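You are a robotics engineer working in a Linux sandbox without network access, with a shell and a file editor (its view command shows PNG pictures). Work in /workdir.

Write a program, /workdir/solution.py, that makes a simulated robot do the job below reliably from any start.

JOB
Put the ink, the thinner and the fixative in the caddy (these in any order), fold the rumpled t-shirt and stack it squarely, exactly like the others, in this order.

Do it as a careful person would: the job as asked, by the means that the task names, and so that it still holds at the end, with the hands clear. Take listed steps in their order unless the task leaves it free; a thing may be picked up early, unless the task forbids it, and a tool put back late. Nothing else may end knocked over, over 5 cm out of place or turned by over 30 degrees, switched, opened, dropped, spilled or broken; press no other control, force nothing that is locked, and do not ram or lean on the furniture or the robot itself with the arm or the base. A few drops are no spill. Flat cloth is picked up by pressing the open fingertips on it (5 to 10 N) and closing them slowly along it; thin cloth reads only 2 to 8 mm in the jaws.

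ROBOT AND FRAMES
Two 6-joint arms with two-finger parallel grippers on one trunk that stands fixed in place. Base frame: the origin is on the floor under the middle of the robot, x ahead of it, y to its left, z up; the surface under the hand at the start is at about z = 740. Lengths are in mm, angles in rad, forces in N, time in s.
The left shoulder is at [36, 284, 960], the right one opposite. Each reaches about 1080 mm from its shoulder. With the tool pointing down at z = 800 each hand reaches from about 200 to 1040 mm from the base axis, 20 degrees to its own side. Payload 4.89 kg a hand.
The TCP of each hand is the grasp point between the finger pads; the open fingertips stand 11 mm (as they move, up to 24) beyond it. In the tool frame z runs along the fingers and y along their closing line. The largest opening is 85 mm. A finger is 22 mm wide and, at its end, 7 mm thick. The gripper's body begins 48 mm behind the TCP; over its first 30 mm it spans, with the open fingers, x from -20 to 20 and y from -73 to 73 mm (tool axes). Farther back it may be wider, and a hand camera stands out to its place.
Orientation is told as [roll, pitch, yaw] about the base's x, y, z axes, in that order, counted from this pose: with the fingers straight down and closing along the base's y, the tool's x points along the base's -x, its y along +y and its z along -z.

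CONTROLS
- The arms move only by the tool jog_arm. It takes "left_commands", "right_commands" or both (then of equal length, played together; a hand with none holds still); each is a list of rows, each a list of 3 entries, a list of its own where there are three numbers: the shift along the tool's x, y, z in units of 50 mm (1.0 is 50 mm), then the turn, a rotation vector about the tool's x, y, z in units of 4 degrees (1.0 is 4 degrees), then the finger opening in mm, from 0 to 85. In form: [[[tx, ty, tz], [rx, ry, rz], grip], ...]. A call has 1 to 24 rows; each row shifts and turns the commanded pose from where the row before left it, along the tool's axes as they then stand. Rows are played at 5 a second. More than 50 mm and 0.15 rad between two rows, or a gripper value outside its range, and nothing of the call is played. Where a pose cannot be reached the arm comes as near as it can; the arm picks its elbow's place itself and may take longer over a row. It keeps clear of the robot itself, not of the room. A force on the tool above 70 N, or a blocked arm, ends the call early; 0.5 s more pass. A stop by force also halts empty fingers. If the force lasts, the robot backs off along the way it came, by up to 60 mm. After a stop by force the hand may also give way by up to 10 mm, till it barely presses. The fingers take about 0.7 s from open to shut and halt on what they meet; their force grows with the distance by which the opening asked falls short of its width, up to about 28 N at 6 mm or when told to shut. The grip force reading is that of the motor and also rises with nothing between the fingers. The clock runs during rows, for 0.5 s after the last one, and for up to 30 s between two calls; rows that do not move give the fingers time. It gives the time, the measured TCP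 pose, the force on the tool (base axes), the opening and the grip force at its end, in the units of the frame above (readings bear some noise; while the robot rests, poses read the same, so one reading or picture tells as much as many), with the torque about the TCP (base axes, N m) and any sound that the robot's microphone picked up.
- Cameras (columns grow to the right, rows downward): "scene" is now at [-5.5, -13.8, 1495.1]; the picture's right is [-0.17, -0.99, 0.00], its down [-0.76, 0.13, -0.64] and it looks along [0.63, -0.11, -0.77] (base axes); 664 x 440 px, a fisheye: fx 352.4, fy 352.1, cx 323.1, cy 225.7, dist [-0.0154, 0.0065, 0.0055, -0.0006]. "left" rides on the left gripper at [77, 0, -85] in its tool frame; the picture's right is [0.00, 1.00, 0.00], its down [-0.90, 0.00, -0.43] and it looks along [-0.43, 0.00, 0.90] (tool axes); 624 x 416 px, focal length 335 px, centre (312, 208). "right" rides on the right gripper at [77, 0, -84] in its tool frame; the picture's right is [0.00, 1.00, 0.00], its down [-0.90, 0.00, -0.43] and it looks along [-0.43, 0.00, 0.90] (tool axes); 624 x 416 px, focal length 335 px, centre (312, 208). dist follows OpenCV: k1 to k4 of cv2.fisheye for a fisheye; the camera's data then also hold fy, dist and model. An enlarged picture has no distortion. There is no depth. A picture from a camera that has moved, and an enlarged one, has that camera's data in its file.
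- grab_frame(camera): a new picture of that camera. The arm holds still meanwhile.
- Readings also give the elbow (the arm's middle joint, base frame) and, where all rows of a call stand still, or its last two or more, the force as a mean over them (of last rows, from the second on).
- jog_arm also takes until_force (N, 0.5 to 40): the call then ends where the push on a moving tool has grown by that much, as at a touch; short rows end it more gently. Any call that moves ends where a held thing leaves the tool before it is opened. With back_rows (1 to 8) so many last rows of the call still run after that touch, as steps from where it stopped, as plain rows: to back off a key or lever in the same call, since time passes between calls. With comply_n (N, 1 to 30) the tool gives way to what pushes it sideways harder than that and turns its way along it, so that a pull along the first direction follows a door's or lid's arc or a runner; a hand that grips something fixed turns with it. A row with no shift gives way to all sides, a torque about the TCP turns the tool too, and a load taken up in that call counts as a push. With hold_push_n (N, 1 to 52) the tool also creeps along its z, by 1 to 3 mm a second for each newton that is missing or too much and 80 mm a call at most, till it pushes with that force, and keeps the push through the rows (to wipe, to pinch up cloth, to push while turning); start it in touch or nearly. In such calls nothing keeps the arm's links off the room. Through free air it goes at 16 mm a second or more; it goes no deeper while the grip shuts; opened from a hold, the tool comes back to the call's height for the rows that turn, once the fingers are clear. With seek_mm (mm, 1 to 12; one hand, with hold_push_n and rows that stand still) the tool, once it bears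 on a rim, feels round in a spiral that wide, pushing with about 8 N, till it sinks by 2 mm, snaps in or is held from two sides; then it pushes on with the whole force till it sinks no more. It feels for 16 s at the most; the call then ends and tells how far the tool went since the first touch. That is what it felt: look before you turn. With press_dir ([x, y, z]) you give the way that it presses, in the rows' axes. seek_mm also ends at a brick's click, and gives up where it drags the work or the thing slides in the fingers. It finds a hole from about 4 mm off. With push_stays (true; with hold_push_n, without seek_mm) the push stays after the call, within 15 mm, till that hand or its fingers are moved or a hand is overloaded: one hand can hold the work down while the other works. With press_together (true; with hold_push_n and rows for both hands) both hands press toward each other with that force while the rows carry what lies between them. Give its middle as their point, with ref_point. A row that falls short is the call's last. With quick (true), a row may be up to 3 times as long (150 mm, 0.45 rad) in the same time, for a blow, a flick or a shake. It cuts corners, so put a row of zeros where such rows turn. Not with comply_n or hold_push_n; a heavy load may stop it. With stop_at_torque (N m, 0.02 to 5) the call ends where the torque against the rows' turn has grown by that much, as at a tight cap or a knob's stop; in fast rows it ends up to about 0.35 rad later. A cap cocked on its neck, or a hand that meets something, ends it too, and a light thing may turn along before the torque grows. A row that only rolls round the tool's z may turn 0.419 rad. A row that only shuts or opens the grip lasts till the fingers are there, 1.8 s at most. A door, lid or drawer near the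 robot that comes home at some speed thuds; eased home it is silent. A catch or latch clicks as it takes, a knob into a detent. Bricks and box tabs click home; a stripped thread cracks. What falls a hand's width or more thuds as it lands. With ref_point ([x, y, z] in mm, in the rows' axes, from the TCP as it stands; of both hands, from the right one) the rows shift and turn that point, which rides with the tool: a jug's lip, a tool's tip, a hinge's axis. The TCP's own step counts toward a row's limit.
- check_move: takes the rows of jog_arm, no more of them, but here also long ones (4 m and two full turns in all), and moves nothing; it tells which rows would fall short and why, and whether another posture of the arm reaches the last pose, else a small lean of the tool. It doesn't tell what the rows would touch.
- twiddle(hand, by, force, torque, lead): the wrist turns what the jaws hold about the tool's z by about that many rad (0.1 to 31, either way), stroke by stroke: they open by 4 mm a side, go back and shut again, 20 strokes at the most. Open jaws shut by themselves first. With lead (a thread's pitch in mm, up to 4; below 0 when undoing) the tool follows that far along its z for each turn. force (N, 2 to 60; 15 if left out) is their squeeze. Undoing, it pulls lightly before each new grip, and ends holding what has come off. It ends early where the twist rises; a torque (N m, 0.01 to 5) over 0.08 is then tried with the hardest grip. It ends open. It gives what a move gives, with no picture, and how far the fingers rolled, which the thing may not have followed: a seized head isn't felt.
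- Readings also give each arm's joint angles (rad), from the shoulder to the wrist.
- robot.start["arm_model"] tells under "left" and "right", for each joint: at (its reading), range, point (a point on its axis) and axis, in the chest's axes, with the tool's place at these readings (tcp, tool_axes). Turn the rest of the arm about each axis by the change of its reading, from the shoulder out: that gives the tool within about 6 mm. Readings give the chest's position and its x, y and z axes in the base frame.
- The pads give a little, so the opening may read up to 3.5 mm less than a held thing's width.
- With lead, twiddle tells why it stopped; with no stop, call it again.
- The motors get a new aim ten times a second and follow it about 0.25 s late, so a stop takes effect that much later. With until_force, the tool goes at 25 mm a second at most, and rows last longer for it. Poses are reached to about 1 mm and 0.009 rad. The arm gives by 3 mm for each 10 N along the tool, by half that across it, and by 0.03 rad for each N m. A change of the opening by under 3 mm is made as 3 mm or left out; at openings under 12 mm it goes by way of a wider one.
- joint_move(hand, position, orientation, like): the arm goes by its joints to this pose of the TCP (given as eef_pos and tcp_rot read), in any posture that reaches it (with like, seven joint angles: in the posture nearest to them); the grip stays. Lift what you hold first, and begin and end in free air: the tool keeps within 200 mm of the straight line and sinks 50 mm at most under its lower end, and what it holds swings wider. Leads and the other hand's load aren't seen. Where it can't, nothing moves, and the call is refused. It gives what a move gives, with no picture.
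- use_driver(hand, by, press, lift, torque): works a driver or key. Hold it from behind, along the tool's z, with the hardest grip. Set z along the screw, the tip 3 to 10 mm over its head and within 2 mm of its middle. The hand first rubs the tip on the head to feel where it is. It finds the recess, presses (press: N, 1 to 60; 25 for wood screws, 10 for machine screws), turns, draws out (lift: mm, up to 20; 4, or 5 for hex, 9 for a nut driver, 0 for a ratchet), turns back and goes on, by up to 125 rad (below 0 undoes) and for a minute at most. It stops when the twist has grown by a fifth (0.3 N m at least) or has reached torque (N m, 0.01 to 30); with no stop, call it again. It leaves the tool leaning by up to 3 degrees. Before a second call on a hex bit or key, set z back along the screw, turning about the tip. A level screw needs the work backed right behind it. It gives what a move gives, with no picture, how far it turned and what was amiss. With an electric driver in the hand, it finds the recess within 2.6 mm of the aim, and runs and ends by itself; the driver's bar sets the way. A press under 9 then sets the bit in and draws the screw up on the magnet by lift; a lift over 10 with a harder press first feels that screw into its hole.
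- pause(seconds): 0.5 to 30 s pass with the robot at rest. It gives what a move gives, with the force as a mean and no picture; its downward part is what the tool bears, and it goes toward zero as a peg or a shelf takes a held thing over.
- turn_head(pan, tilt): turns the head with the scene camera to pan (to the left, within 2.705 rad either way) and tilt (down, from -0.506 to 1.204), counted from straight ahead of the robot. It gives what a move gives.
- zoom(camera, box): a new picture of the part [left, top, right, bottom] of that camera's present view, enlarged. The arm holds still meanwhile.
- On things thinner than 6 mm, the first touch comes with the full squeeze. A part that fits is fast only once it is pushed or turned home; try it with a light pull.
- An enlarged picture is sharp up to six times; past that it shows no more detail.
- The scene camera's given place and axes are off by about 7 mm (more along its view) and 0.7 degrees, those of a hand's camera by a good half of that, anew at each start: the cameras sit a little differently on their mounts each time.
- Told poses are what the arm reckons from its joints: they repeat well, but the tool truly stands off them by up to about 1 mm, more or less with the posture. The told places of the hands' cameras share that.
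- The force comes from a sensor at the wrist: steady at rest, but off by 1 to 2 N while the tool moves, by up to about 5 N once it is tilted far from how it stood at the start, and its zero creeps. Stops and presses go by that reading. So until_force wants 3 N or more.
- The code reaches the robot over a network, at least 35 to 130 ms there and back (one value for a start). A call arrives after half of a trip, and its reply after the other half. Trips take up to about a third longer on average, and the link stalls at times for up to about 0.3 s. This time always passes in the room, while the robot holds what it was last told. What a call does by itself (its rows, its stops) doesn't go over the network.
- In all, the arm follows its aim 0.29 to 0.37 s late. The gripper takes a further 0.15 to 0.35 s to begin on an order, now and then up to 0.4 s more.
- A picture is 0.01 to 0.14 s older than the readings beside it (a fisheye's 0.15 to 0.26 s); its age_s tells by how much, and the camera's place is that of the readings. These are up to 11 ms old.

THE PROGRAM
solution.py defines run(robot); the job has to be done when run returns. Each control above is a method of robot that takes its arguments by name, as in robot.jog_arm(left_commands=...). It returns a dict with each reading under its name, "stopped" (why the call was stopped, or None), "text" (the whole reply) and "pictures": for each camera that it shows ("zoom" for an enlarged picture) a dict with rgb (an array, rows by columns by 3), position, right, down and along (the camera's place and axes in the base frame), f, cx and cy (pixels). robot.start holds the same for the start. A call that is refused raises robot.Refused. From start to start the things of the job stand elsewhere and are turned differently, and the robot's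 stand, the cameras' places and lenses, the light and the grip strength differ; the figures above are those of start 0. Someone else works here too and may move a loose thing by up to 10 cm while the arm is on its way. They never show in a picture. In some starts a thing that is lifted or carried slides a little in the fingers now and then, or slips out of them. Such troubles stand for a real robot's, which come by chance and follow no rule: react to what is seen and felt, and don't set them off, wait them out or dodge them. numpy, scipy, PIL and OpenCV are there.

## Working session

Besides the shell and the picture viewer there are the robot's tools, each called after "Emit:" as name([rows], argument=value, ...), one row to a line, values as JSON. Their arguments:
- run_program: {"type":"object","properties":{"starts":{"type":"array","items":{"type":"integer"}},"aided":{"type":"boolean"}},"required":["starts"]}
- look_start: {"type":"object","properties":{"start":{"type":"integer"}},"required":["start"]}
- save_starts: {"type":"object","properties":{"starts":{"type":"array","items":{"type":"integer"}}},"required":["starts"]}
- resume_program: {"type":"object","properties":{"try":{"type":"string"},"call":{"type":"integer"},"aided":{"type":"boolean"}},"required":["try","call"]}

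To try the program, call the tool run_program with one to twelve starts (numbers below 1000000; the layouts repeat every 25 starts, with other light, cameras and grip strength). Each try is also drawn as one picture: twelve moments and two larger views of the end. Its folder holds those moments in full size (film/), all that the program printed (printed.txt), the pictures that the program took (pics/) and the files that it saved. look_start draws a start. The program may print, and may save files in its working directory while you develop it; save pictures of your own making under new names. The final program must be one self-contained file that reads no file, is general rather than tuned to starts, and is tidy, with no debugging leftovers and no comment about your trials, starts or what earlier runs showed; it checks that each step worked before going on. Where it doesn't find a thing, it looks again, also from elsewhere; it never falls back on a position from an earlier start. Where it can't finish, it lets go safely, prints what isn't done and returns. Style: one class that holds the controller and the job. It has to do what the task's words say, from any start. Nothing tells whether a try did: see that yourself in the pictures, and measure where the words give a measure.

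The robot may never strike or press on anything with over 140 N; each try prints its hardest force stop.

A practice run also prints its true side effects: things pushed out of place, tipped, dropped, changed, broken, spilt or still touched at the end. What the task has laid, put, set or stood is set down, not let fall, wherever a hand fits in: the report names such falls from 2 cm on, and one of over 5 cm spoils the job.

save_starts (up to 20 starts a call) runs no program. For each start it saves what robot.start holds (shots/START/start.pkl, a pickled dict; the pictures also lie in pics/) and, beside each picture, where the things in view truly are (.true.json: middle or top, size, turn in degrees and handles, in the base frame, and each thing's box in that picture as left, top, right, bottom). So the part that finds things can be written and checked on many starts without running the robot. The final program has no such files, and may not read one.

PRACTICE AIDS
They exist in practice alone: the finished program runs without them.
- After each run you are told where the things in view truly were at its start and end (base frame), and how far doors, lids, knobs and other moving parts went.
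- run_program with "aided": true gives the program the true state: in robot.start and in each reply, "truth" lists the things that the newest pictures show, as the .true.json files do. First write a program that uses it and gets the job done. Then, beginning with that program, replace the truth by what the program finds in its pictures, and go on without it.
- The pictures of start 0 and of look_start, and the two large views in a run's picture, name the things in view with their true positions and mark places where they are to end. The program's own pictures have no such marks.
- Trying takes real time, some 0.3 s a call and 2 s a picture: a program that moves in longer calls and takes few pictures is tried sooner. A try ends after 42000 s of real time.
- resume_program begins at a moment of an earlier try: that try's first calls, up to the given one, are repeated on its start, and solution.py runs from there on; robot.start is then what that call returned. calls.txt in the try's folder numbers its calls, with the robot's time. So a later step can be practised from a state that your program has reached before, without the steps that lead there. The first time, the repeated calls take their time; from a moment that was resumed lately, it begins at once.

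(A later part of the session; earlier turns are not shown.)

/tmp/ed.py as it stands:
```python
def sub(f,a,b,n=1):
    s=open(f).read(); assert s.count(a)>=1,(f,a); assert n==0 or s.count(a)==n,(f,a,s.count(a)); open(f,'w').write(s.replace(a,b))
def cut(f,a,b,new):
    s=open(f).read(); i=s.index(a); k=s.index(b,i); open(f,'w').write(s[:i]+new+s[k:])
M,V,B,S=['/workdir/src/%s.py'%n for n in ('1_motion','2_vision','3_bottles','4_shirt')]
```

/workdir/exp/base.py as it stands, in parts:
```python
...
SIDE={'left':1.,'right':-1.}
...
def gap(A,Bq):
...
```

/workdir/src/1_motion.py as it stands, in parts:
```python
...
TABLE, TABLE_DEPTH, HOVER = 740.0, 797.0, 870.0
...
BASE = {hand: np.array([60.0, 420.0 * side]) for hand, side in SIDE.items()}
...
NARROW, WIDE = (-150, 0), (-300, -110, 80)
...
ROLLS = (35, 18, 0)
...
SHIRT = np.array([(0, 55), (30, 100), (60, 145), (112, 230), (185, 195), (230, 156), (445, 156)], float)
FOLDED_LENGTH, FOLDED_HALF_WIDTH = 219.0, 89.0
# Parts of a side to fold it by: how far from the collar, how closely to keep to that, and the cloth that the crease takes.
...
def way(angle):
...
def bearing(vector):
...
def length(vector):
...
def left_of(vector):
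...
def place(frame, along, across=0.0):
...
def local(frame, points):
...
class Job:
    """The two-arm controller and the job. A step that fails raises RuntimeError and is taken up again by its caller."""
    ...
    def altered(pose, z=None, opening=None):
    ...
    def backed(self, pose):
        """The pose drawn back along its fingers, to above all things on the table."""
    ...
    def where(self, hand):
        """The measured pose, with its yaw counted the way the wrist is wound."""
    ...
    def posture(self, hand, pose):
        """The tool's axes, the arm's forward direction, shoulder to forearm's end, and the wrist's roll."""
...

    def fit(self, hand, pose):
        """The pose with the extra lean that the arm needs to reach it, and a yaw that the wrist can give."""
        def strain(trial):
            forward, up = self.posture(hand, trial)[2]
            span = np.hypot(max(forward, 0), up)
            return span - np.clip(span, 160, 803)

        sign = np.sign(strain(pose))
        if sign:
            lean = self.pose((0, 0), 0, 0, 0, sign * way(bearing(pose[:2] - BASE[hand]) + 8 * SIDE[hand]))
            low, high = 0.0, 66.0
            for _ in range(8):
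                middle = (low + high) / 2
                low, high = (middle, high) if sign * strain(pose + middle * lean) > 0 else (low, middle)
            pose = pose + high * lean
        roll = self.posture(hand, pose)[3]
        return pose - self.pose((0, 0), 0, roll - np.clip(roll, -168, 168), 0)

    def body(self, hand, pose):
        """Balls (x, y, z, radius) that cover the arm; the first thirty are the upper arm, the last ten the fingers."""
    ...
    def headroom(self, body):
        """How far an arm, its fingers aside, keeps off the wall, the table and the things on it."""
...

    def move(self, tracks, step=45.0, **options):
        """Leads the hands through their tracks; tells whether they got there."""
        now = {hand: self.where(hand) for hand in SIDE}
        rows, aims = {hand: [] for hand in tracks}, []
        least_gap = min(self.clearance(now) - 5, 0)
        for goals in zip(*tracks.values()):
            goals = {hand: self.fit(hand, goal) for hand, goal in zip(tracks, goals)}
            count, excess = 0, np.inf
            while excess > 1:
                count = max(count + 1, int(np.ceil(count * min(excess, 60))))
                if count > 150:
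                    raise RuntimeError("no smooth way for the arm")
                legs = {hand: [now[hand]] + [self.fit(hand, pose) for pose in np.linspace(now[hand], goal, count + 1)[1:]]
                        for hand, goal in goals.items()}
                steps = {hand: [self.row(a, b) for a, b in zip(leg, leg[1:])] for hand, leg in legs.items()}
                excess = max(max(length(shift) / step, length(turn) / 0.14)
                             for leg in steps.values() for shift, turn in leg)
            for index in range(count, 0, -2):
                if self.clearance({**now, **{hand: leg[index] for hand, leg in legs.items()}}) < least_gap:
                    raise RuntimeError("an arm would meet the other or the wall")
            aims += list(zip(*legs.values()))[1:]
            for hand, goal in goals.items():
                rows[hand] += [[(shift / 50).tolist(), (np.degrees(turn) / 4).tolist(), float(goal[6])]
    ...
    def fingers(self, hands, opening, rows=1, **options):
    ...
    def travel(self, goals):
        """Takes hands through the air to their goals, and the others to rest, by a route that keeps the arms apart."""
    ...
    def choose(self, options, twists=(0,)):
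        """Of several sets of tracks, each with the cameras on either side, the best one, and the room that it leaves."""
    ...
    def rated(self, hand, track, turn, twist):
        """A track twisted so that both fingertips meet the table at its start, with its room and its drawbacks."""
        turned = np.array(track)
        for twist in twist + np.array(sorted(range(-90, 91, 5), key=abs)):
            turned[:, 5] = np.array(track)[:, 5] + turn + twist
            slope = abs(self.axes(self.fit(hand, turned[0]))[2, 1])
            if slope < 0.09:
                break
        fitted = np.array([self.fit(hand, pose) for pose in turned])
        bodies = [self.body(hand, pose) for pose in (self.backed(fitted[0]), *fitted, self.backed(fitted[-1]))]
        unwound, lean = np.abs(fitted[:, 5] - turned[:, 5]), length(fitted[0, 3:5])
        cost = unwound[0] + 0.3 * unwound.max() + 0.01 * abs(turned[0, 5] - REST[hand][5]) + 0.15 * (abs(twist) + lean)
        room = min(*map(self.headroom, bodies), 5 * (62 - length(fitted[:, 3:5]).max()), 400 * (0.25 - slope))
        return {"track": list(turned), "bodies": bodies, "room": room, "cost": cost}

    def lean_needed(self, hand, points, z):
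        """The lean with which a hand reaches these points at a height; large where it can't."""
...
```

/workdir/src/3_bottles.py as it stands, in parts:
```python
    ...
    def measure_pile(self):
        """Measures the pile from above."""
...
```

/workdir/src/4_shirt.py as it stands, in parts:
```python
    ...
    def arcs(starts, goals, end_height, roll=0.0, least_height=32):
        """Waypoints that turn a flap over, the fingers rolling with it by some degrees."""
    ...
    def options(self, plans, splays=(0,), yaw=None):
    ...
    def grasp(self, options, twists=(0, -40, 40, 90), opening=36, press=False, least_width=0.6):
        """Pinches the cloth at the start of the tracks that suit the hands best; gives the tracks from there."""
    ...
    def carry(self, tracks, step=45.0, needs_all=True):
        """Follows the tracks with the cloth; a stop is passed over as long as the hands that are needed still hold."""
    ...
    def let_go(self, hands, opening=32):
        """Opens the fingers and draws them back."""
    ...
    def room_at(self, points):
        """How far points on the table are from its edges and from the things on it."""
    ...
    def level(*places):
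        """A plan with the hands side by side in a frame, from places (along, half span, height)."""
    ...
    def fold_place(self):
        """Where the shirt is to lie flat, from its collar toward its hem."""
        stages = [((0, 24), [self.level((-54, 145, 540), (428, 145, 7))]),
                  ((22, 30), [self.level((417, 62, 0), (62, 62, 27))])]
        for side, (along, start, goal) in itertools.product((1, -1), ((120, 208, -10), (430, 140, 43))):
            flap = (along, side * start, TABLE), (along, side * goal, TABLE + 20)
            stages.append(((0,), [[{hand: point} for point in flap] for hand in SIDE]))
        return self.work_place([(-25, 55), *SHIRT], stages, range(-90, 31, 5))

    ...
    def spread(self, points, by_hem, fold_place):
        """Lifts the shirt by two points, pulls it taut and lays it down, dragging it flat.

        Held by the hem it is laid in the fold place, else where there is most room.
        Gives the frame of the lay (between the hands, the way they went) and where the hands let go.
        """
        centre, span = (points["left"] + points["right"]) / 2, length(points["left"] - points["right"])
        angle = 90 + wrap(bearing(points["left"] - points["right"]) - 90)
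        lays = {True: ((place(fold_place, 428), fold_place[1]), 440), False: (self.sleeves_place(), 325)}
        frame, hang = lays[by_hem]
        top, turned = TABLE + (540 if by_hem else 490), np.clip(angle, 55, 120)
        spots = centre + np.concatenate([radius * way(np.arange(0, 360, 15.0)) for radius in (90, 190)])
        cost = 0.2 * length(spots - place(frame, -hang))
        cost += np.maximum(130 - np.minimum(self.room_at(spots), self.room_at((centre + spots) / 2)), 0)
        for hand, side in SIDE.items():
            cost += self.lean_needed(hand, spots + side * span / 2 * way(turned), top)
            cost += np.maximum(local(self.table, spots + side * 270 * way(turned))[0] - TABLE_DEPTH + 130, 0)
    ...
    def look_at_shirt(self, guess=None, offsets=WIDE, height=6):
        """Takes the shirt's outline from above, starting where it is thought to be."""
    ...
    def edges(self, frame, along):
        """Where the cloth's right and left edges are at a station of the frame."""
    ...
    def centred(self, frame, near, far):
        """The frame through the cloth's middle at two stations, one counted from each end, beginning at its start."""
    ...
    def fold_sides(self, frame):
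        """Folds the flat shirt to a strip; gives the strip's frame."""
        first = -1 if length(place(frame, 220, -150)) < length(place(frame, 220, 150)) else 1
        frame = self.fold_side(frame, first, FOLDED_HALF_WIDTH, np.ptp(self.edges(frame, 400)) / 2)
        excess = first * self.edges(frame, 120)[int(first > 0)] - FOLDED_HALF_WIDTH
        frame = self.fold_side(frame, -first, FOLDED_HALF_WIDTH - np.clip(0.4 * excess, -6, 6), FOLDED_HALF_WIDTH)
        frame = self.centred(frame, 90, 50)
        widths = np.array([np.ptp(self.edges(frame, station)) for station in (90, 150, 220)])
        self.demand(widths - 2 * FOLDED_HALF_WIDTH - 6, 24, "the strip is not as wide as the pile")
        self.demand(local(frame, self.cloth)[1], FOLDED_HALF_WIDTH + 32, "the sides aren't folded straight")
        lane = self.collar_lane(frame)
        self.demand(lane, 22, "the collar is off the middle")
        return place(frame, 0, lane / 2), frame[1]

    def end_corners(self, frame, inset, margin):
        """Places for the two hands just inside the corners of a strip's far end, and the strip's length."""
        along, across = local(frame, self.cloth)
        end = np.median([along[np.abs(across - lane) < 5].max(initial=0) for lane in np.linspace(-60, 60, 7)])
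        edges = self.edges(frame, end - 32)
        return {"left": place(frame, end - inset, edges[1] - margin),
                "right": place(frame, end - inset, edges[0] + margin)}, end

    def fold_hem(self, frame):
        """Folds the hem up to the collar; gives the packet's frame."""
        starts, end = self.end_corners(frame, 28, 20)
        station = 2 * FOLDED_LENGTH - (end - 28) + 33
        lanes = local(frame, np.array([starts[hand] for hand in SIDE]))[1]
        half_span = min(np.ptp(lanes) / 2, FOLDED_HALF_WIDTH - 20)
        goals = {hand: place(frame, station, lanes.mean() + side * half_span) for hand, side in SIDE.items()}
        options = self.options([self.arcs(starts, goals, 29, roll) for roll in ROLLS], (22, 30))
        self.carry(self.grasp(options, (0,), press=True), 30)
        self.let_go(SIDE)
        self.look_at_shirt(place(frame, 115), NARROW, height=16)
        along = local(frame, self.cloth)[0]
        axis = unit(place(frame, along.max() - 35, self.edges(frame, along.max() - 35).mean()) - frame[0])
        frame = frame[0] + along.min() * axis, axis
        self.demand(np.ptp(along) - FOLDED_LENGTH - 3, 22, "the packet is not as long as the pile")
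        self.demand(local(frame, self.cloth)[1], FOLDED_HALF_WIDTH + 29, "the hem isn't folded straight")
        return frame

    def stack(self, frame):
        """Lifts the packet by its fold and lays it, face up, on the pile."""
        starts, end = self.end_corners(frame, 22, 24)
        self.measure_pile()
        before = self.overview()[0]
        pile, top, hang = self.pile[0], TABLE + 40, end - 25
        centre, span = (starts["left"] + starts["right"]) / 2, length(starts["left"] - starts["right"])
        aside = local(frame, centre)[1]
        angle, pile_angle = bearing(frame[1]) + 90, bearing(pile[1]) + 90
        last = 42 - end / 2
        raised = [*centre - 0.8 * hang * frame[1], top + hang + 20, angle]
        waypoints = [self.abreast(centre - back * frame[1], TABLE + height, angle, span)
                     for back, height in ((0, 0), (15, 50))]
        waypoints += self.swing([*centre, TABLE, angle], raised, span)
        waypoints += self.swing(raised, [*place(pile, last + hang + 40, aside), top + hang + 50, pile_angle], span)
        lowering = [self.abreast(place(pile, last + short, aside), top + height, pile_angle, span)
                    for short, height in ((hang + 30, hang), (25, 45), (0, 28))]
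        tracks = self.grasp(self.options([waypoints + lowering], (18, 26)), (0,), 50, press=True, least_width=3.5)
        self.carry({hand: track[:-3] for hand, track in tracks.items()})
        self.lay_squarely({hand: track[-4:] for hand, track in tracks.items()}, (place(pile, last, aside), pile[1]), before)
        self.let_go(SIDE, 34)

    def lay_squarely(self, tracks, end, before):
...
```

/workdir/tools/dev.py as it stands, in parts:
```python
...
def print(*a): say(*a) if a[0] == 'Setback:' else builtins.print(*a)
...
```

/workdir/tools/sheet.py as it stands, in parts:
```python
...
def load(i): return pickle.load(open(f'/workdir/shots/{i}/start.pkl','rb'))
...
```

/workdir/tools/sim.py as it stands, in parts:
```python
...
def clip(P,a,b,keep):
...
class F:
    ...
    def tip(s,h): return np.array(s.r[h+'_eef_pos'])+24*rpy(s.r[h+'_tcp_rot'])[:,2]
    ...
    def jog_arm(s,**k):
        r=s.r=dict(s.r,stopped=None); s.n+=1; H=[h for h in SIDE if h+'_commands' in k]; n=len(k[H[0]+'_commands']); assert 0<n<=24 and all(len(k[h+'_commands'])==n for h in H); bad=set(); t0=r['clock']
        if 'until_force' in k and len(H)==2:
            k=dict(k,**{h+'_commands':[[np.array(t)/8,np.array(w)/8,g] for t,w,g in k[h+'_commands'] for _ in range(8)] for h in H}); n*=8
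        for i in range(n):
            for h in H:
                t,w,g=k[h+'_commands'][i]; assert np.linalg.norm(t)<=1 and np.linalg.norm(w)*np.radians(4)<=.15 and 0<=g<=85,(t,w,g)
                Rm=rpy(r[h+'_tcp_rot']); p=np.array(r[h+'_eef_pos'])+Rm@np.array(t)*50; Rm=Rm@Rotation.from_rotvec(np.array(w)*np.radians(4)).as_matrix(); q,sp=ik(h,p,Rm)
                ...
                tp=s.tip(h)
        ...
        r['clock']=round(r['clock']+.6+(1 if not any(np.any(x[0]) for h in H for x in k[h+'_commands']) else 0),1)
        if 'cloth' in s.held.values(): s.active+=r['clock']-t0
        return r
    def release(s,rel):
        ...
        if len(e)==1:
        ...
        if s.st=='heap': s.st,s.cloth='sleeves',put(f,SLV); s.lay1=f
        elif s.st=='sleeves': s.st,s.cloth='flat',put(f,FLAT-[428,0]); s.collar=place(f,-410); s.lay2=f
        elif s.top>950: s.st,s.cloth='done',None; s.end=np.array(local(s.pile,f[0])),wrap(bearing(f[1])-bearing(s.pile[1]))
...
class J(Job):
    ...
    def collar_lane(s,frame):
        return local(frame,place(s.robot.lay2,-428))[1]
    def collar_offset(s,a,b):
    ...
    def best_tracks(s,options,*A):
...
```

View /workdir/view/oldh.png

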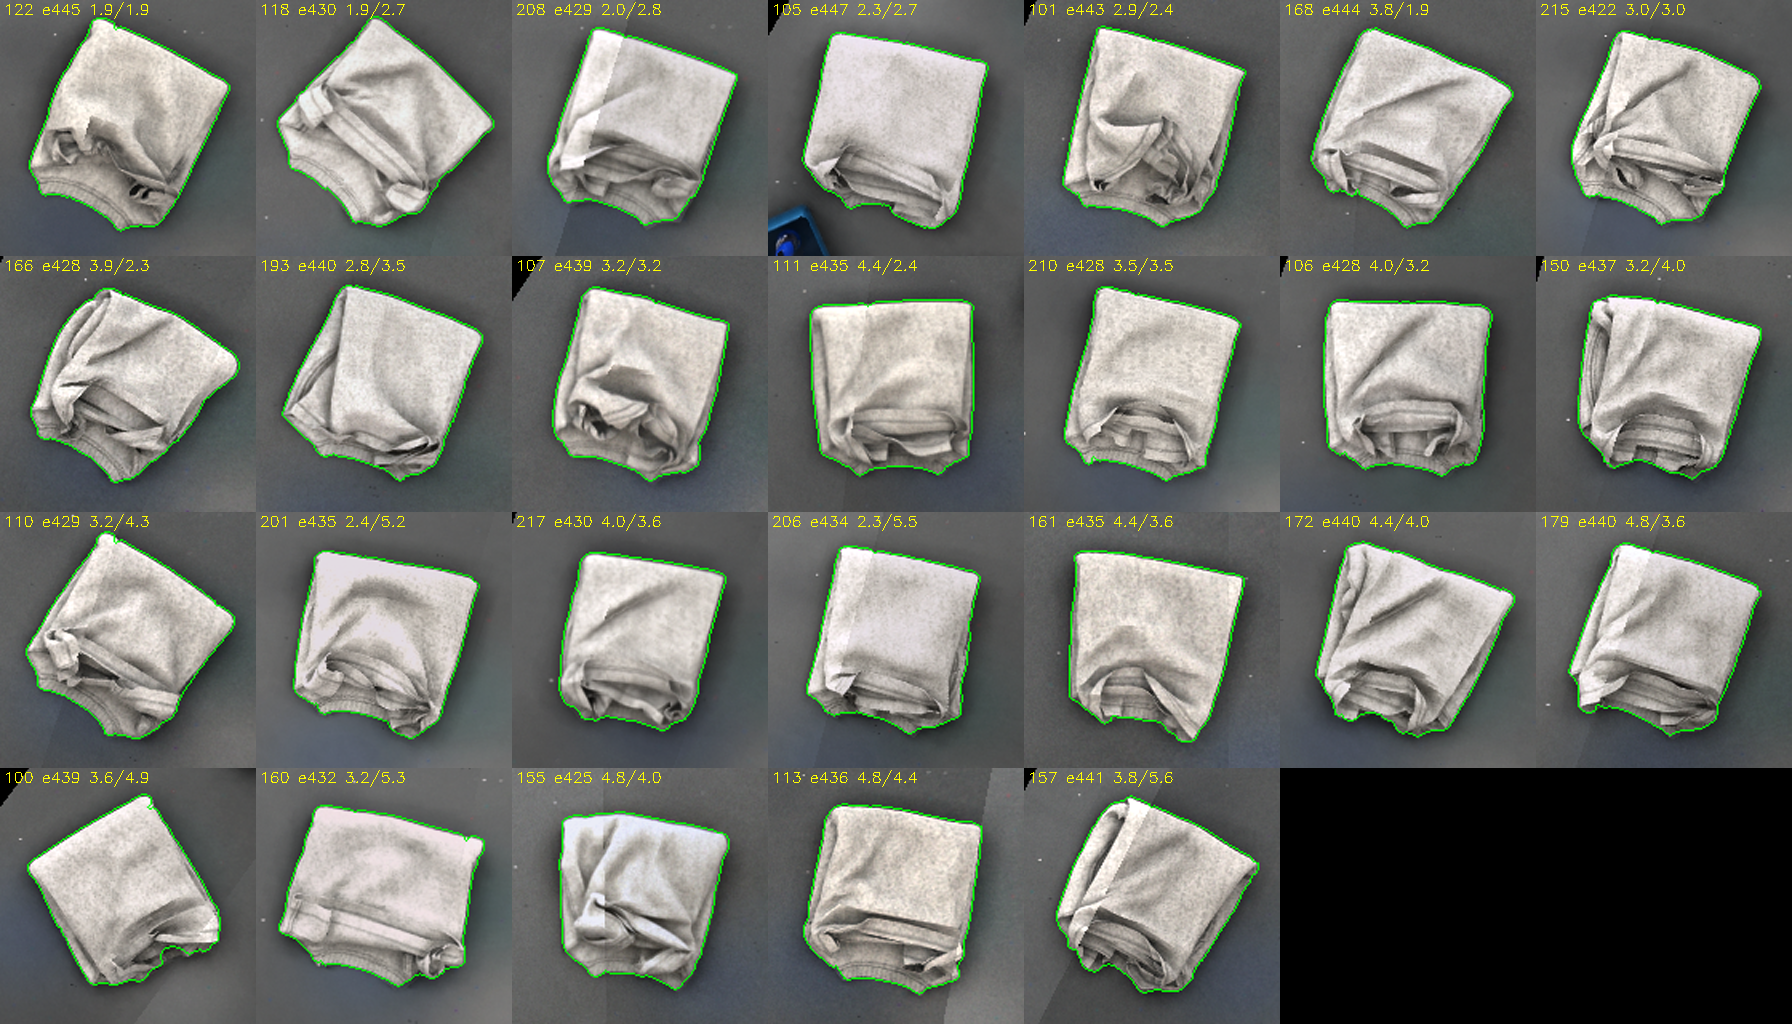

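```bash
cd /workdir; for r in runs/014_* runs/016_* runs/018_*; do grep -q "stack_fault" $r/log.txt && { echo -n "$r "; grep "own_corners" $r/log.txt | tail -1 | sed -E "s/.*'neck'/neck/"; }; done; python3 - <<'E'
import json
T=json.load(open('/workdir/shots/0/pics/000_scene.true.json'))['things']
for o in T:
    if 'shirt' in o['name']: print(o)
E
```

```text
runs/014_start100 neck: [499, -140, 781], 'top_z': 822, 'lies_open': 0.27, 'centre': [384, -144, 796], 'size': None, 'yaw': None}
runs/014_start101 neck: [462, -107, 783], 'top_z': 827, 'lies_open': 0.28, 'centre': [337, -113, 797], 'size': None, 'yaw': None}
runs/014_start105 neck: [514, -140, 783], 'top_z': 823, 'lies_open': 0.3, 'centre': [403, -97, 795], 'size': None, 'yaw': None}
runs/014_start106 neck: [463, -59, 783], 'top_z': 820, 'lies_open': 0.29, 'centre': [344, -66, 796], 'size': None, 'yaw': None}
runs/014_start107 neck: [603, -372, 783], 'top_z': 818, 'lies_open': 0.28, 'centre': [487, -386, 797], 'size': None, 'yaw': None}
runs/014_start110 neck: [515, -67, 783], 'top_z': 830, 'lies_open': 0.3, 'centre': [398, -62, 794], 'size': None, 'yaw': None}
runs/014_start111 neck: [481, -161, 783], 'top_z': 823, 'lies_open': 0.29, 'centre': [366, -163, 796], 'size': None, 'yaw': None}
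runs/014_start113 neck: [528, -26, 772], 'top_z': 822, 'lies_open': 0.3, 'centre': [407, 0, 798], 'size': None, 'yaw': None}
runs/014_start122 neck: [477, -51, 761], 'top_z': 824, 'lies_open': 0.31, 'centre': [358, -53, 792], 'size': None, 'yaw': None}
runs/016_start150 neck: [464, -150, 783], 'top_z': 839, 'lies_open': 0.26, 'centre': [349, -153, 799], 'size': None, 'yaw': None}
runs/016_start155 neck: [503, -87, 786], 'top_z': 823, 'lies_open': 0.26, 'centre': [394, -95, 799], 'size': None, 'yaw': None}
runs/016_start157 neck: [586, -374, 783], 'top_z': 829, 'lies_open': 0.28, 'centre': [469, -384, 798], 'size': None, 'yaw': None}
runs/016_start161 neck: [481, -160, 783], 'top_z': 823, 'lies_open': 0.28, 'centre': [364, -154, 797], 'size': None, 'yaw': None}
runs/016_start168 neck: [439, 26, 783], 'top_z': 820, 'lies_open': 0.27, 'centre': [321, 25, 796], 'size': None, 'yaw': None}
runs/016_start172 neck: [439, -48, 783], 'top_z': 817, 'lies_open': 0.28, 'centre': [325, -56, 795], 'size': None, 'yaw': None}
runs/018_start200 neck: [402, 321, 742], 'top_z': 784, 'lies_open': 0.28, 'centre': [508, 294, 754], 'size': None, 'yaw': None}
runs/018_start203 neck: [483, -183, 793], 'top_z': 826, 'lies_open': 0.24, 'centre': [375, -183, 797], 'size': None, 'yaw': None}
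runs/018_start205 neck: [494, -92, 790], 'top_z': 829, 'lies_open': 0.24, 'centre': [389, -92, 797], 'size': None, 'yaw': None}
runs/018_start208 neck: [505, -121, 783], 'top_z': 822, 'lies_open': 0.28, 'centre': [387, -119, 797], 'size': None, 'yaw': None}
runs/018_start212 neck: [439, -154, 787], 'top_z': 823, 'lies_open': 0.26, 'centre': [330, -164, 797], 'size': None, 'yaw': None}
runs/018_start219 neck: [484, -195, 788], 'top_z': 830, 'lies_open': 0.25, 'centre': [378, -201, 799], 'size': None, 'yaw': None}
runs/018_start221 neck: [543, -138, 808], 'top_z': 832, 'lies_open': 0.24, 'centre': [473, -63, 797], 'size': None, 'yaw': None}
{'name': 'painted t-shirt', 'centre': [839.0, -41.0, 772.0], 'corners': [[768.0, 46.0, 743.0], [836.0, -168.0, 748.0], [913.0, -120.0, 742.0], [814.0, 79.0, 744.0]], 'top_z': 851.0, 'own_corners': [[765.0, -13.0, 741.0], [835.0, -34.0, 741.0], [845.0, -151.0, 741.0], [820.0, 52.0, 741.0]], 'lies_open': 0.21, 'neck': [907.0, -95.0, 745.0], 'box': [252, 137, 329, 190]}
{'name': 'folded white t-shirt', 'centre': [384.0, -141.0, 771.0], 'size': [189.0, 229.0, 21.0], 'yaw': -88.0, 'tilt': 0, 'foot_top_z': [761.0, 782.0], 'box': [307, 244, 399, 331]}
{'name': 'folded white t-shirt', 'centre': [394.0, -137.0, 750.0], 'size': [189.0, 229.0, 21.0], 'yaw': -91.0, 'tilt': 0, 'foot_top_z': [738.0, 762.0], 'box': [306, 261, 391, 332]}
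```

```bash
cd /workdir; export OMP_NUM_THREADS=1; cat > /tmp/h2.py <<'E'
import sys; sys.argv=['x']; exec(open('/workdir/tools/sim.py').read().split('class J(Job)')[0])
f=F(2); j=Job(f); j.boxes={'pile':(f.pile,np.array([115,99.]),785),'caddy':(f.cad,np.array([81,39.]),780),'bottles':(f.cad,np.array([74,22.]),820)}; j.table=f.tab
p=np.array([1007,54,740,32,29,45,0.])
for dz in (0,-5,-10,12):
  for dx in (0,3,8):
    q=p+[dx,0,dz,0,0,0,0]; print(dz,dx,round(length(j.posture('right',q)[2])),j.fit('right',q)[3:6].round(),end=' | ')
  print()
for S,a in (({'left':(1038,209),'right':(1001,80)},-16),({'left':(1055,182),'right':(1007,54)},-20)):
  for extra in (0,12):
    S2={h:np.array(v,float)+extra*way(a) for h,v in S.items()}; Gl={h:v-(340+2*extra)*way(a) for h,v in S2.items()}
    for splay in (30,22,14,6,0):
        t,room=j.choose(j.options([j.arcs(S2,Gl,29,r) for r in ROLLS],(splay,)),(0,)); Fd={h:[j.fit(h,p) for p in t[h]] for h in t}
        print(extra,splay,'room %.0f'%room,[(Fd[h][0][3:6].round().tolist(),Fd[h][-1][3:5].round().tolist()) for h in t],'gap',[round(j.gap(j.body('left',a),j.body('right',b))) for a,b in zip(*Fd.values())][::2],'head',[round(j.headroom(j.body('right',p))) for p in Fd['right']][::3])
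E
python3 /tmp/h2.py
```

```text
0 0 803 [95. 50. 45.] | 0 3 806 [95. 50. 45.] | 0 8 810 [95. 50. 45.] | 
-5 0 804 [95. 50. 45.] | -5 3 806 [95. 50. 45.] | -5 8 811 [95. 50. 45.] | 
-10 0 804 [95. 50. 45.] | -10 3 807 [95. 50. 45.] | -10 8 812 [95. 50. 45.] | 
12 0 802 [32. 29. 45.] | 12 3 805 [33. 29. 45.] | 12 8 809 [95. 50. 45.] | 
0 30 room -31 [([17.0, -31.0, -66.0], [25.0, -38.0]), ([35.0, 39.0, 54.0], [42.0, 19.0])] gap [113, 112, 112, 112] head [-31, 125, -5]
0 22 room -15 [([17.0, -23.0, -61.0], [28.0, -31.0]), ([35.0, 32.0, 49.0], [40.0, 12.0])] gap [111, 110, 103, 100] head [-15, 134, 8]
0 14 room -13 [([18.0, -15.0, -51.0], [30.0, -23.0]), ([37.0, 26.0, 39.0], [38.0, 4.0])] gap [95, 82, 71, 69] head [-13, 134, 17]
0 6 room -21 [([20.0, -7.0, -31.0], [32.0, -15.0]), ([40.0, 20.0, 29.0], [35.0, -4.0])] gap [70, 56, 39, 38] head [-21, 134, 23]
0 0 room -27 [([21.0, -2.0, 9.0], [34.0, -10.0]), ([44.0, 16.0, 24.0], [34.0, -10.0])] gap [57, 47, 32, 31] head [-27, 134, 28]
12 30 room -148 [([20.0, -31.0, -61.0], [25.0, -38.0]), ([70.0, 51.0, 39.0], [42.0, 19.0])] gap [114, 112, 112, 112] head [-148, 123, -11]
12 22 room -118 [([21.0, -23.0, -56.0], [28.0, -31.0]), ([68.0, 43.0, 34.0], [40.0, 12.0])] gap [113, 101, 94, 90] head [-118, 134, 2]
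12 14 room -40 [([22.0, -15.0, -46.0], [30.0, -23.0]), ([45.0, 28.0, 34.0], [38.0, 4.0])] gap [95, 79, 67, 65] head [-40, 134, 14]
12 6 room -63 [([23.0, -8.0, -26.0], [32.0, -15.0]), ([64.0, 28.0, 29.0], [35.0, -4.0])] gap [91, 58, 39, 38] head [-63, 134, 23]
12 0 room -62 [([24.0, -2.0, 4.0], [34.0, -10.0]), ([62.0, 22.0, 24.0], [34.0, -10.0])] gap [74, 55, 29, 29] head [-62, 134, 27]
0 30 room -7 [([23.0, -31.0, -61.0], [22.0, -40.0]), ([31.0, 35.0, 54.0], [43.0, 16.0])] gap [115, 114, 114, 114] head [-7, 130, -3]
0 22 room 4 [([23.0, -24.0, -51.0], [-8.0, -21.0]), ([32.0, 29.0, -136.0], [8.0, 21.0])] gap [111, 93, 83, 83] head [4, 134, 74]
0 14 room 9 [([24.0, -16.0, -41.0], [28.0, -25.0]), ([34.0, 23.0, 39.0], [38.0, 1.0])] gap [88, 83, 74, 72] head [9, 134, 19]
0 6 room -1 [([26.0, -8.0, -11.0], [31.0, -18.0]), ([37.0, 17.0, 29.0], [35.0, -6.0])] gap [70, 67, 49, 48] head [-1, 134, 26]
0 0 room -11 [([28.0, -3.0, 4.0], [33.0, -12.0]), ([40.0, 14.0, 24.0], [33.0, -12.0])] gap [60, 52, 31, 27] head [-11, 134, 34]
12 30 room -31 [([27.0, -32.0, -56.0], [22.0, -40.0]), ([38.0, 37.0, 49.0], [43.0, 16.0])] gap [115, 114, 114, 114] head [-31, 132, -6]
12 22 room -17 [([27.0, -24.0, -46.0], [25.0, -33.0]), ([37.0, 30.0, 44.0], [41.0, 9.0])] gap [111, 104, 101, 98] head [-17, 134, 8]
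12 14 room -12 [([28.0, -16.0, -36.0], [28.0, -25.0]), ([39.0, 24.0, 34.0], [38.0, 1.0])] gap [87, 80, 70, 69] head [-12, 134, 16]
12 6 room -18 [([30.0, -9.0, -11.0], [31.0, -18.0]), ([42.0, 19.0, 29.0], [35.0, -6.0])] gap [72, 67, 49, 48] head [-18, 134, 25]
12 0 room -34 [([32.0, -3.0, -1.0], [33.0, -12.0]), ([46.0, 15.0, 24.0], [33.0, -12.0])] gap [64, 59, 31, 26] head [-34, 134, 32]
```

```bash
cd /workdir; cat > /tmp/o.py <<'E'
import glob,re,numpy as np
num=lambda l:np.array([float(x) for x in re.findall(r'-?\d+\.?\d*(?:e-?\d+)?',l)])
for r in sorted(glob.glob('runs/01[678]_*')):
    L=open(r+'/log.txt').read().split('\n')
    fp=[l for l in L if l.startswith('   fold_place')]; ff=[l for l in L if l.startswith('   flat_frame (')]; ce=[l for l in L if l.startswith('   end_corners')]
    if not(fp and ff): continue
    a=num(fp[0]); ax=a[2:4]/np.linalg.norm(a[2:4]); lf=np.array([-ax[1],ax[0]]); b=num(ff[-1])
    s='%s collar %.0f %.0f'%(r[5:],(b[:2]-a[:2])@ax,(b[:2]-a[:2])@lf)
    if ce and '018' not in r: c=num(ce[0]); s+='  hem pinch %.0f %.0f'%((c[:2]-a[:2])@ax,(c[2:4]-a[:2])@ax)
    print(s)
E
python3 /tmp/o.py
```

```text
016_start150 collar 7 -27  hem pinch 419 428
016_start152 collar 15 19
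016_start155 collar 12 -25  hem pinch 411 415
016_start157 collar 7 -25  hem pinch 431 429
016_start160 collar 7 -1  hem pinch 403 425
016_start161 collar 23 9  hem pinch 441 439
016_start163 collar 43 17
016_start166 collar 31 5  hem pinch 442 439
016_start168 collar 18 -4  hem pinch 444 441
016_start171 collar 21 -47
016_start172 collar 8 -11  hem pinch 435 429
016_start173 collar 34 -25
017_start177 collar 31 -20
017_start179 collar 17 -10  hem pinch 438 435
017_start180 collar 18 -7
017_start182 collar 15 -29  hem pinch 432 427
017_start184 collar 12 -15  hem pinch 416 430
017_start186 collar 16 -16  hem pinch 428 440
017_start189 collar 7 -20  hem pinch 428 430
017_start193 collar 15 -15  hem pinch 432 435
017_start194 collar 12 -25  hem pinch 426 430
017_start196 collar 27 -29  hem pinch 417 431
017_start198 collar 35 -19
017_start199 collar 0 -14  hem pinch 408 420
018_start200 collar 31 -15
018_start201 collar 3 -4
018_start203 collar 25 -13
018_start205 collar 18 6
018_start206 collar 23 -9
018_start208 collar 14 -7
018_start210 collar 34 -4
018_start212 collar 21 12
018_start215 collar 27 -20
018_start217 collar 4 -9
018_start219 collar 30 3
018_start221 collar 23 -49
```

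```bash
cd /workdir; cat > /tmp/e1.py <<'E'
exec(open('/tmp/ed.py').read())
cut(M,"    def fit(self, hand, pose):","        roll = self.posture(hand, pose)[3]",'''    def strain(self, hand, pose):
        """How far a pose is beyond the arm's reach or, below zero, too near its shoulder."""
        forward, up = self.posture(hand, pose)[2]
        span = np.hypot(max(forward, 0), up)
        return span - np.clip(span, 160, 803)

    def fit(self, hand, pose):
        """The pose with the extra lean that the arm needs to reach it, and a yaw that the wrist can give."""
        sign = np.sign(self.strain(hand, pose))
        if sign:
            lean = self.pose((0, 0), 0, 0, 0, sign * way(bearing(pose[:2] - BASE[hand]) + 8 * SIDE[hand]))
            low, high = 0.0, 66.0
            for _ in range(8):
                middle = (low + high) / 2
                strain = sign * self.strain(hand, pose + middle * lean)
                more = strain > 0 and (sign < 0 or self.strain(hand, pose + (middle + 1) * lean) < strain)
                low, high = (middle, high) if more else (low, middle)
            pose = pose + high * lean
''')
sub(M,'''    def move(self, tracks, step=45.0, **options):''','''    def leg(self, hand, start, goal, count):
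        """Poses that the arm can reach, in even steps from where it is to a goal."""
        poses = np.array([self.fit(hand, pose) for pose in np.linspace(start, goal, count + 1)])
        return poses + np.linspace(start - poses[0], np.zeros(7), count + 1)

    def move(self, tracks, step=45.0, **options):''')
cut(M,"                legs = {hand: [now[hand]] + [self.fit","                steps = {hand","""                legs = {hand: self.leg(hand, now[hand], goal, count) for hand, goal in goals.items()}
""")
sub(M,"""        room = min(*map(self.headroom, bodies), 5 * (62 - length(fitted[:, 3:5]).max()), 400 * (0.25 - slope))
""","""        room = min(*map(self.headroom, bodies), 5 * (62 - length(fitted[:, 3:5]).max()), 400 * (0.25 - slope),
                   60 - 15 * max(self.strain(hand, pose) for pose in fitted))
""")
sub(M,"FOLDED_LENGTH, FOLDED_HALF_WIDTH = 219.0, 89.0","FOLDED_LENGTH, FOLDED_HALF_WIDTH = 222.0, 89.0\nHEM_INSET, HEM_OPENING, FOLD_INSET, STACK_ROLL = 19, 36, 22, 30")
sub(S,"self.level((-54, 145, 540), (428, 145, 7))","self.level((-66, 145, 540), (416, 145, 7))")
sub(S,"self.level((417, 62, 0), (62, 62, 27))","self.level((424, 62, 0), (56, 62, 27))")
sub(S,"place(fold_place, 428)","place(fold_place, 416)")
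cut(S,"    def end_corners(","        self.look_at_shirt(place(frame, 115), NARROW, height=16)",'''    def draw_closer(self, frame):
        """Slides a strip whose hem is hard to reach nearer, under the fingertips of both hands; gives its frame."""
        shifts = np.concatenate([radius * way(np.arange(0, 360, 10.0)) for radius in range(0, 161, 20)])
        leans = np.max([self.lean_needed(hand, place(frame, 424, side * 65) + shifts, TABLE)
                        for hand, side in SIDE.items()], axis=0)
        room = self.room_at(self.outline[::8, None] + shifts).min(0)
        best = (leans + 0.05 * length(shifts) + np.maximum(30 - room, 0)).argmin()
        if leans[0] < 15 or leans[best] > leans[0] - 6:
            return frame
        spots = [place(frame, along, 58 * np.sign(shifts[best] @ left_of(frame[1]))) for along in (75, 330)]
        plans = [[{hand: np.append(spot + shift, TABLE + 22) for hand, spot in zip(team, spots)}
                  for shift in (0, shifts[best])] for team in itertools.permutations(SIDE)]
        tracks = self.best_tracks(self.options(plans, yaw=bearing(frame[1]) + 90), (0, -40, 40))
        self.travel({hand: self.altered(self.backed(self.fit(hand, track[0])), opening=36) for hand, track in tracks.items()})
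        self.move({hand: [self.altered(track[0], opening=36)] for hand, track in tracks.items()})
        self.fingers(SIDE, 36, rows=8, hold_push_n=5)
        self.move({hand: [self.where(hand) + self.pose(shifts[best], 0, 0, 0)] for hand in SIDE}, 15, hold_push_n=5)
        self.look_at_shirt(place(frame, 220) + shifts[best], height=10)
        return self.strip_frame(frame)

    def end_corners(self, frame, inset, margin):
        """Places for the two hands just inside the corners of a strip's far end, as (along, across)."""
        along, across = local(frame, self.cloth)
        lanes = self.edges(frame, along.max() - 40)[::-1] + [-margin, margin]
        return np.array([[along[np.abs(across - lane) < 5].max() - inset, lane] for lane in lanes])

    def fold_hem(self, frame):
        """Folds the hem up to the collar; gives the packet's frame."""
        frame = self.draw_closer(frame)
        stations, lanes = self.end_corners(frame, HEM_INSET, 20).T
        half_span = min(np.ptp(lanes) / 2, FOLDED_HALF_WIDTH - 20)
        starts, goals = {}, {}
        for (hand, side), station, lane in zip(SIDE.items(), stations, lanes):
            starts[hand] = place(frame, station, lane)
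            goals[hand] = place(frame, 2 * FOLDED_LENGTH + 15 + HEM_OPENING / 2 - station, lanes.mean() + side * half_span)
        plans = [self.arcs(starts, goals, 29, roll) for roll in ROLLS]
        options = self.options(plans, (22, 30))
        if self.choose(options)[1] < 8:
            options = self.options(plans, (14,))
        self.carry(self.grasp(options, (0,), HEM_OPENING, press=True), 30)
        self.let_go(SIDE, 50)
''')
sub(S,'''        frame = self.centred(frame, 90, 50)
        widths''','''        return self.strip_frame(frame)

    def strip_frame(self, frame):
        """The frame of the strip as it was last seen, if it is straight and as wide as the pile."""
        frame = self.centred(frame, 90, 50)
        widths''')
sub(S,'''        starts, end = self.end_corners(frame, 22, 24)
        self.measure_pile()''','''        stations, lanes = self.end_corners(frame, FOLD_INSET, 24).T
        end, aside, span = stations.mean() + FOLD_INSET, lanes.mean(), np.ptp(lanes)
        self.measure_pile()''')
sub(S,'''        centre, span = (starts["left"] + starts["right"]) / 2, length(starts["left"] - starts["right"])
        aside = local(frame, centre)[1]
''','''        centre = place(frame, stations.mean(), aside)
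''')
sub(S,"last = 42 - end / 2","last = 20 + FOLD_INSET - end / 2")
sub(S,'''        self.let_go(SIDE, 34)
''','''        self.carry({hand: [self.where(hand) + self.pose((0, 0), 0, 0, 0, STACK_ROLL * pile[1])] for hand in SIDE})
        self.let_go(SIDE, 44)
''')
E
python3 /tmp/e1.py; export OMP_NUM_THREADS=1; python3 /tmp/h2.py | head -12; sed -i 's/FLAT-\[428,0\]/FLAT-[416,0]/; s/place(f,-410)/place(f,-398)/; s/place(s.robot.lay2,-428)/place(s.robot.lay2,-416)/' tools/sim.py
python3 - <<'E'
s=open('/workdir/tools/sim.py').read()
s=s.replace("        if 'until_force' in k and len(H)==2:\n","        slide='hold_push_n' in k and np.any(k[H[0]+'_commands'][0][0]); T0=s.tip(H[0])\n        if 'until_force' in k and len(H)==2:\n",1)
s=s.replace("        if 'cloth' in s.held.values(): s.active","        if slide: d=(s.tip(H[0])-T0)[:2]; s.cloth=s.cloth+d; s.collar=s.collar+d; s.lay2=(s.lay2[0]+d,s.lay2[1]); print('   slid',d.round(),[s.tip(h).round() for h in H])\n        if 'cloth' in s.held.values(): s.active",1)
s=s.replace("FLAT-[416,0]","FLAT*[440/445,1]-[410,0]")
open('/workdir/tools/sim.py','w').write(s)
E
python3 tools/sim.py 2 23 5 | cut -c1-250 > /tmp/a.txt & python3 tools/sim.py 21 0 7| cut -c1-250; wait; cat /tmp/a.txt
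```

```text
0 0 803 [32. 29. 45.] | 0 3 806 [34. 30. 45.] | 0 8 810 [36. 30. 45.] | 
-5 0 804 [32. 29. 45.] | -5 3 806 [34. 30. 45.] | -5 8 811 [37. 31. 45.] | 
-10 0 804 [33. 29. 45.] | -10 3 807 [34. 30. 45.] | -10 8 812 [38. 31. 45.] | 
12 0 802 [32. 29. 45.] | 12 3 805 [33. 29. 45.] | 12 8 809 [35. 30. 45.] | 
0 30 room -31 [([17.0, -31.0, -66.0], [25.0, -38.0]), ([35.0, 39.0, 54.0], [42.0, 19.0])] gap [113, 112, 112, 112] head [-31, 125, -5]
0 22 room -15 [([17.0, -23.0, -61.0], [28.0, -31.0]), ([35.0, 32.0, 49.0], [40.0, 12.0])] gap [111, 110, 103, 100] head [-15, 134, 8]
0 14 room -13 [([18.0, -15.0, -51.0], [30.0, -23.0]), ([37.0, 26.0, 39.0], [38.0, 4.0])] gap [95, 82, 71, 69] head [-13, 134, 17]
0 6 room -21 [([20.0, -7.0, -31.0], [32.0, -15.0]), ([40.0, 20.0, 29.0], [35.0, -4.0])] gap [70, 56, 39, 38] head [-21, 134, 23]
0 0 room -27 [([21.0, -2.0, 9.0], [34.0, -10.0]), ([44.0, 16.0, 24.0], [34.0, -10.0])] gap [57, 47, 32, 31] head [-27, 134, 28]
12 30 room -41 [([20.0, -31.0, -61.0], [25.0, -38.0]), ([43.0, 41.0, 49.0], [42.0, 19.0])] gap [114, 112, 112, 112] head [-41, 128, -7]
12 22 room -47 [([21.0, -23.0, -56.0], [28.0, -31.0]), ([46.0, 35.0, 39.0], [40.0, 12.0])] gap [112, 104, 96, 93] head [-47, 134, 4]
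12 14 room -40 [([22.0, -15.0, -46.0], [30.0, -23.0]), ([45.0, 28.0, 34.0], [38.0, 4.0])] gap [95, 79, 67, 65] head [-40, 134, 14]
   slid [-38. -14.] [array([630.,  49., 762.]), array([875., -17., 762.])]
   visible 0.41 pile [486. -82.] offset [-28.  -8.] lean [ -12.  -13. -133.] [12. 13. 47.]
21 done ones 4 calls 164 pics 52 clock 340.8 held 88 gap 43 lean 29 cpu 21 lay1 (array([970.,   0.]), 0) lay2 (array([971.,  18.]), -15) bot [49.0, -1.0, -51.0] [-66.8  -3.3]
   visible 0.78 pile [ 384. -141.] offset [-28.   2.] lean [  1. -18. -88.] [-1. 18. 92.]
0 done ones 2 calls 135 pics 43 clock 291.0 held 81 gap 54 lean 22 cpu 17 lay1 (array([789., 309.]), -20) lay2 (array([755., 243.]), -15) bot [-1.0, 48.0, -51.0] [-67.6  -3.6]
   visible 0.23 pile [ 492. -387.] offset [-31.  15.] lean [  1. -18. -87.] [-1. 18. 93.]
7 done ones 2 calls 145 pics 46 clock 297.2 held 85 gap 4 lean 22 cpu 21 lay1 (array([788., -41.]), -30) lay2 (array([826.,  16.]), -30) bot [-1.0, 49.0, -51.0] [-67.2  -4.1]
      worst ('run/fold_and_stack/stack/let_go/move', 1, 2, [array([ 387., -305.,  870.]), array([ 392., -487.,  870.])])
   slid [-17. -10.] [array([654., 161., 762.]), array([893.,  72., 762.])]
   visible 0.06 pile [516.  28.] offset [-27. -11.] lean [ -12.  -13. -132.] [12. 13. 48.]
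2 done ones 4 calls 165 pics 52 clock 343.8 held 87 gap 71 lean 31 cpu 23 lay1 (array([998., 112.]), 0) lay2 (array([992.,  99.]), -20) bot [51.0, -49.0, 1.0] [-67.4  -2.7]
   slid [-34. -20.] [array([582.,  -8., 762.]), array([833., -52., 762.])]
   visible 0.67 pile [ 420. -151.] offset [-28.  -5.] lean [ -12.  -13. -134.] [12. 13. 46.]
23 done ones 2 calls 156 pics 49 clock 327.8 held 83 gap 39 lean 28 cpu 20 lay1 (array([942.,  -0.]), 0) lay2 (array([925.,  -9.]), -10) bot [-1.0, -52.0, 49.0] [-66.3  -3.8]
   slid [-75. -28.] [array([381., 359., 762.]), array([626., 292., 762.])]
   visible 0.73 pile [409. -93.] offset [-29.   0.] lean [ -1. -18. -92.] [  1.  18. -92.]
5 done ones 4 calls 155 pics 49 clock 337.2 held 87 gap 29 lean 22 cpu 24 lay1 (array([718., 436.]), 0) lay2 (array([722., 328.]), -15) bot [1.0, 51.0, -49.0] [-67.3  -3.6]
```

```bash
cd /workdir; ls; wc -l src/*; cat tools/build.sh; cat tools/simall.sh; cat /tmp/ed.py
```

```text
exp
pics
runs
shots
solution.py
src
start0
tools
view
  332 src/1_motion.py
  264 src/2_vision.py
  178 src/3_bottles.py
  688 src/4_shirt.py
 1462 total
cd /workdir; { cat src/1_motion.py; for f in src/2_vision.py src/3_bottles.py src/4_shirt.py; do echo; cat $f; done; [ "$1" = dev ] && cat tools/dev.py; } > solution.py
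[ -n "$2" ] && sed -i "s/CLOCK_CAP, REAL_CAP, ONLY = .*/CLOCK_CAP, REAL_CAP, ONLY = $2/" solution.py
python3 -m py_compile solution.py && wc -l solution.py; rm -rf __pycache__
export OMP_NUM_THREADS=1 OPENBLAS_NUM_THREADS=1; cd /workdir
python3 tools/sim.py $(seq 0 12) > /tmp/simA.txt 2>&1 & python3 tools/sim.py $(seq 13 24) > /tmp/simB.txt 2>&1; wait; cat /tmp/simA.txt /tmp/simB.txt | sed 's/array//g' | cut -c1-260
def sub(f,a,b,n=1):
    s=open(f).read(); assert s.count(a)>=1,(f,a); assert n==0 or s.count(a)==n,(f,a,s.count(a)); open(f,'w').write(s.replace(a,b))
def cut(f,a,b,new):
    s=open(f).read(); i=s.index(a); k=s.index(b,i); open(f,'w').write(s[:i]+new+s[k:])
M,V,B,S=['/workdir/src/%s.py'%n for n in ('1_motion','2_vision','3_bottles','4_shirt')]
```

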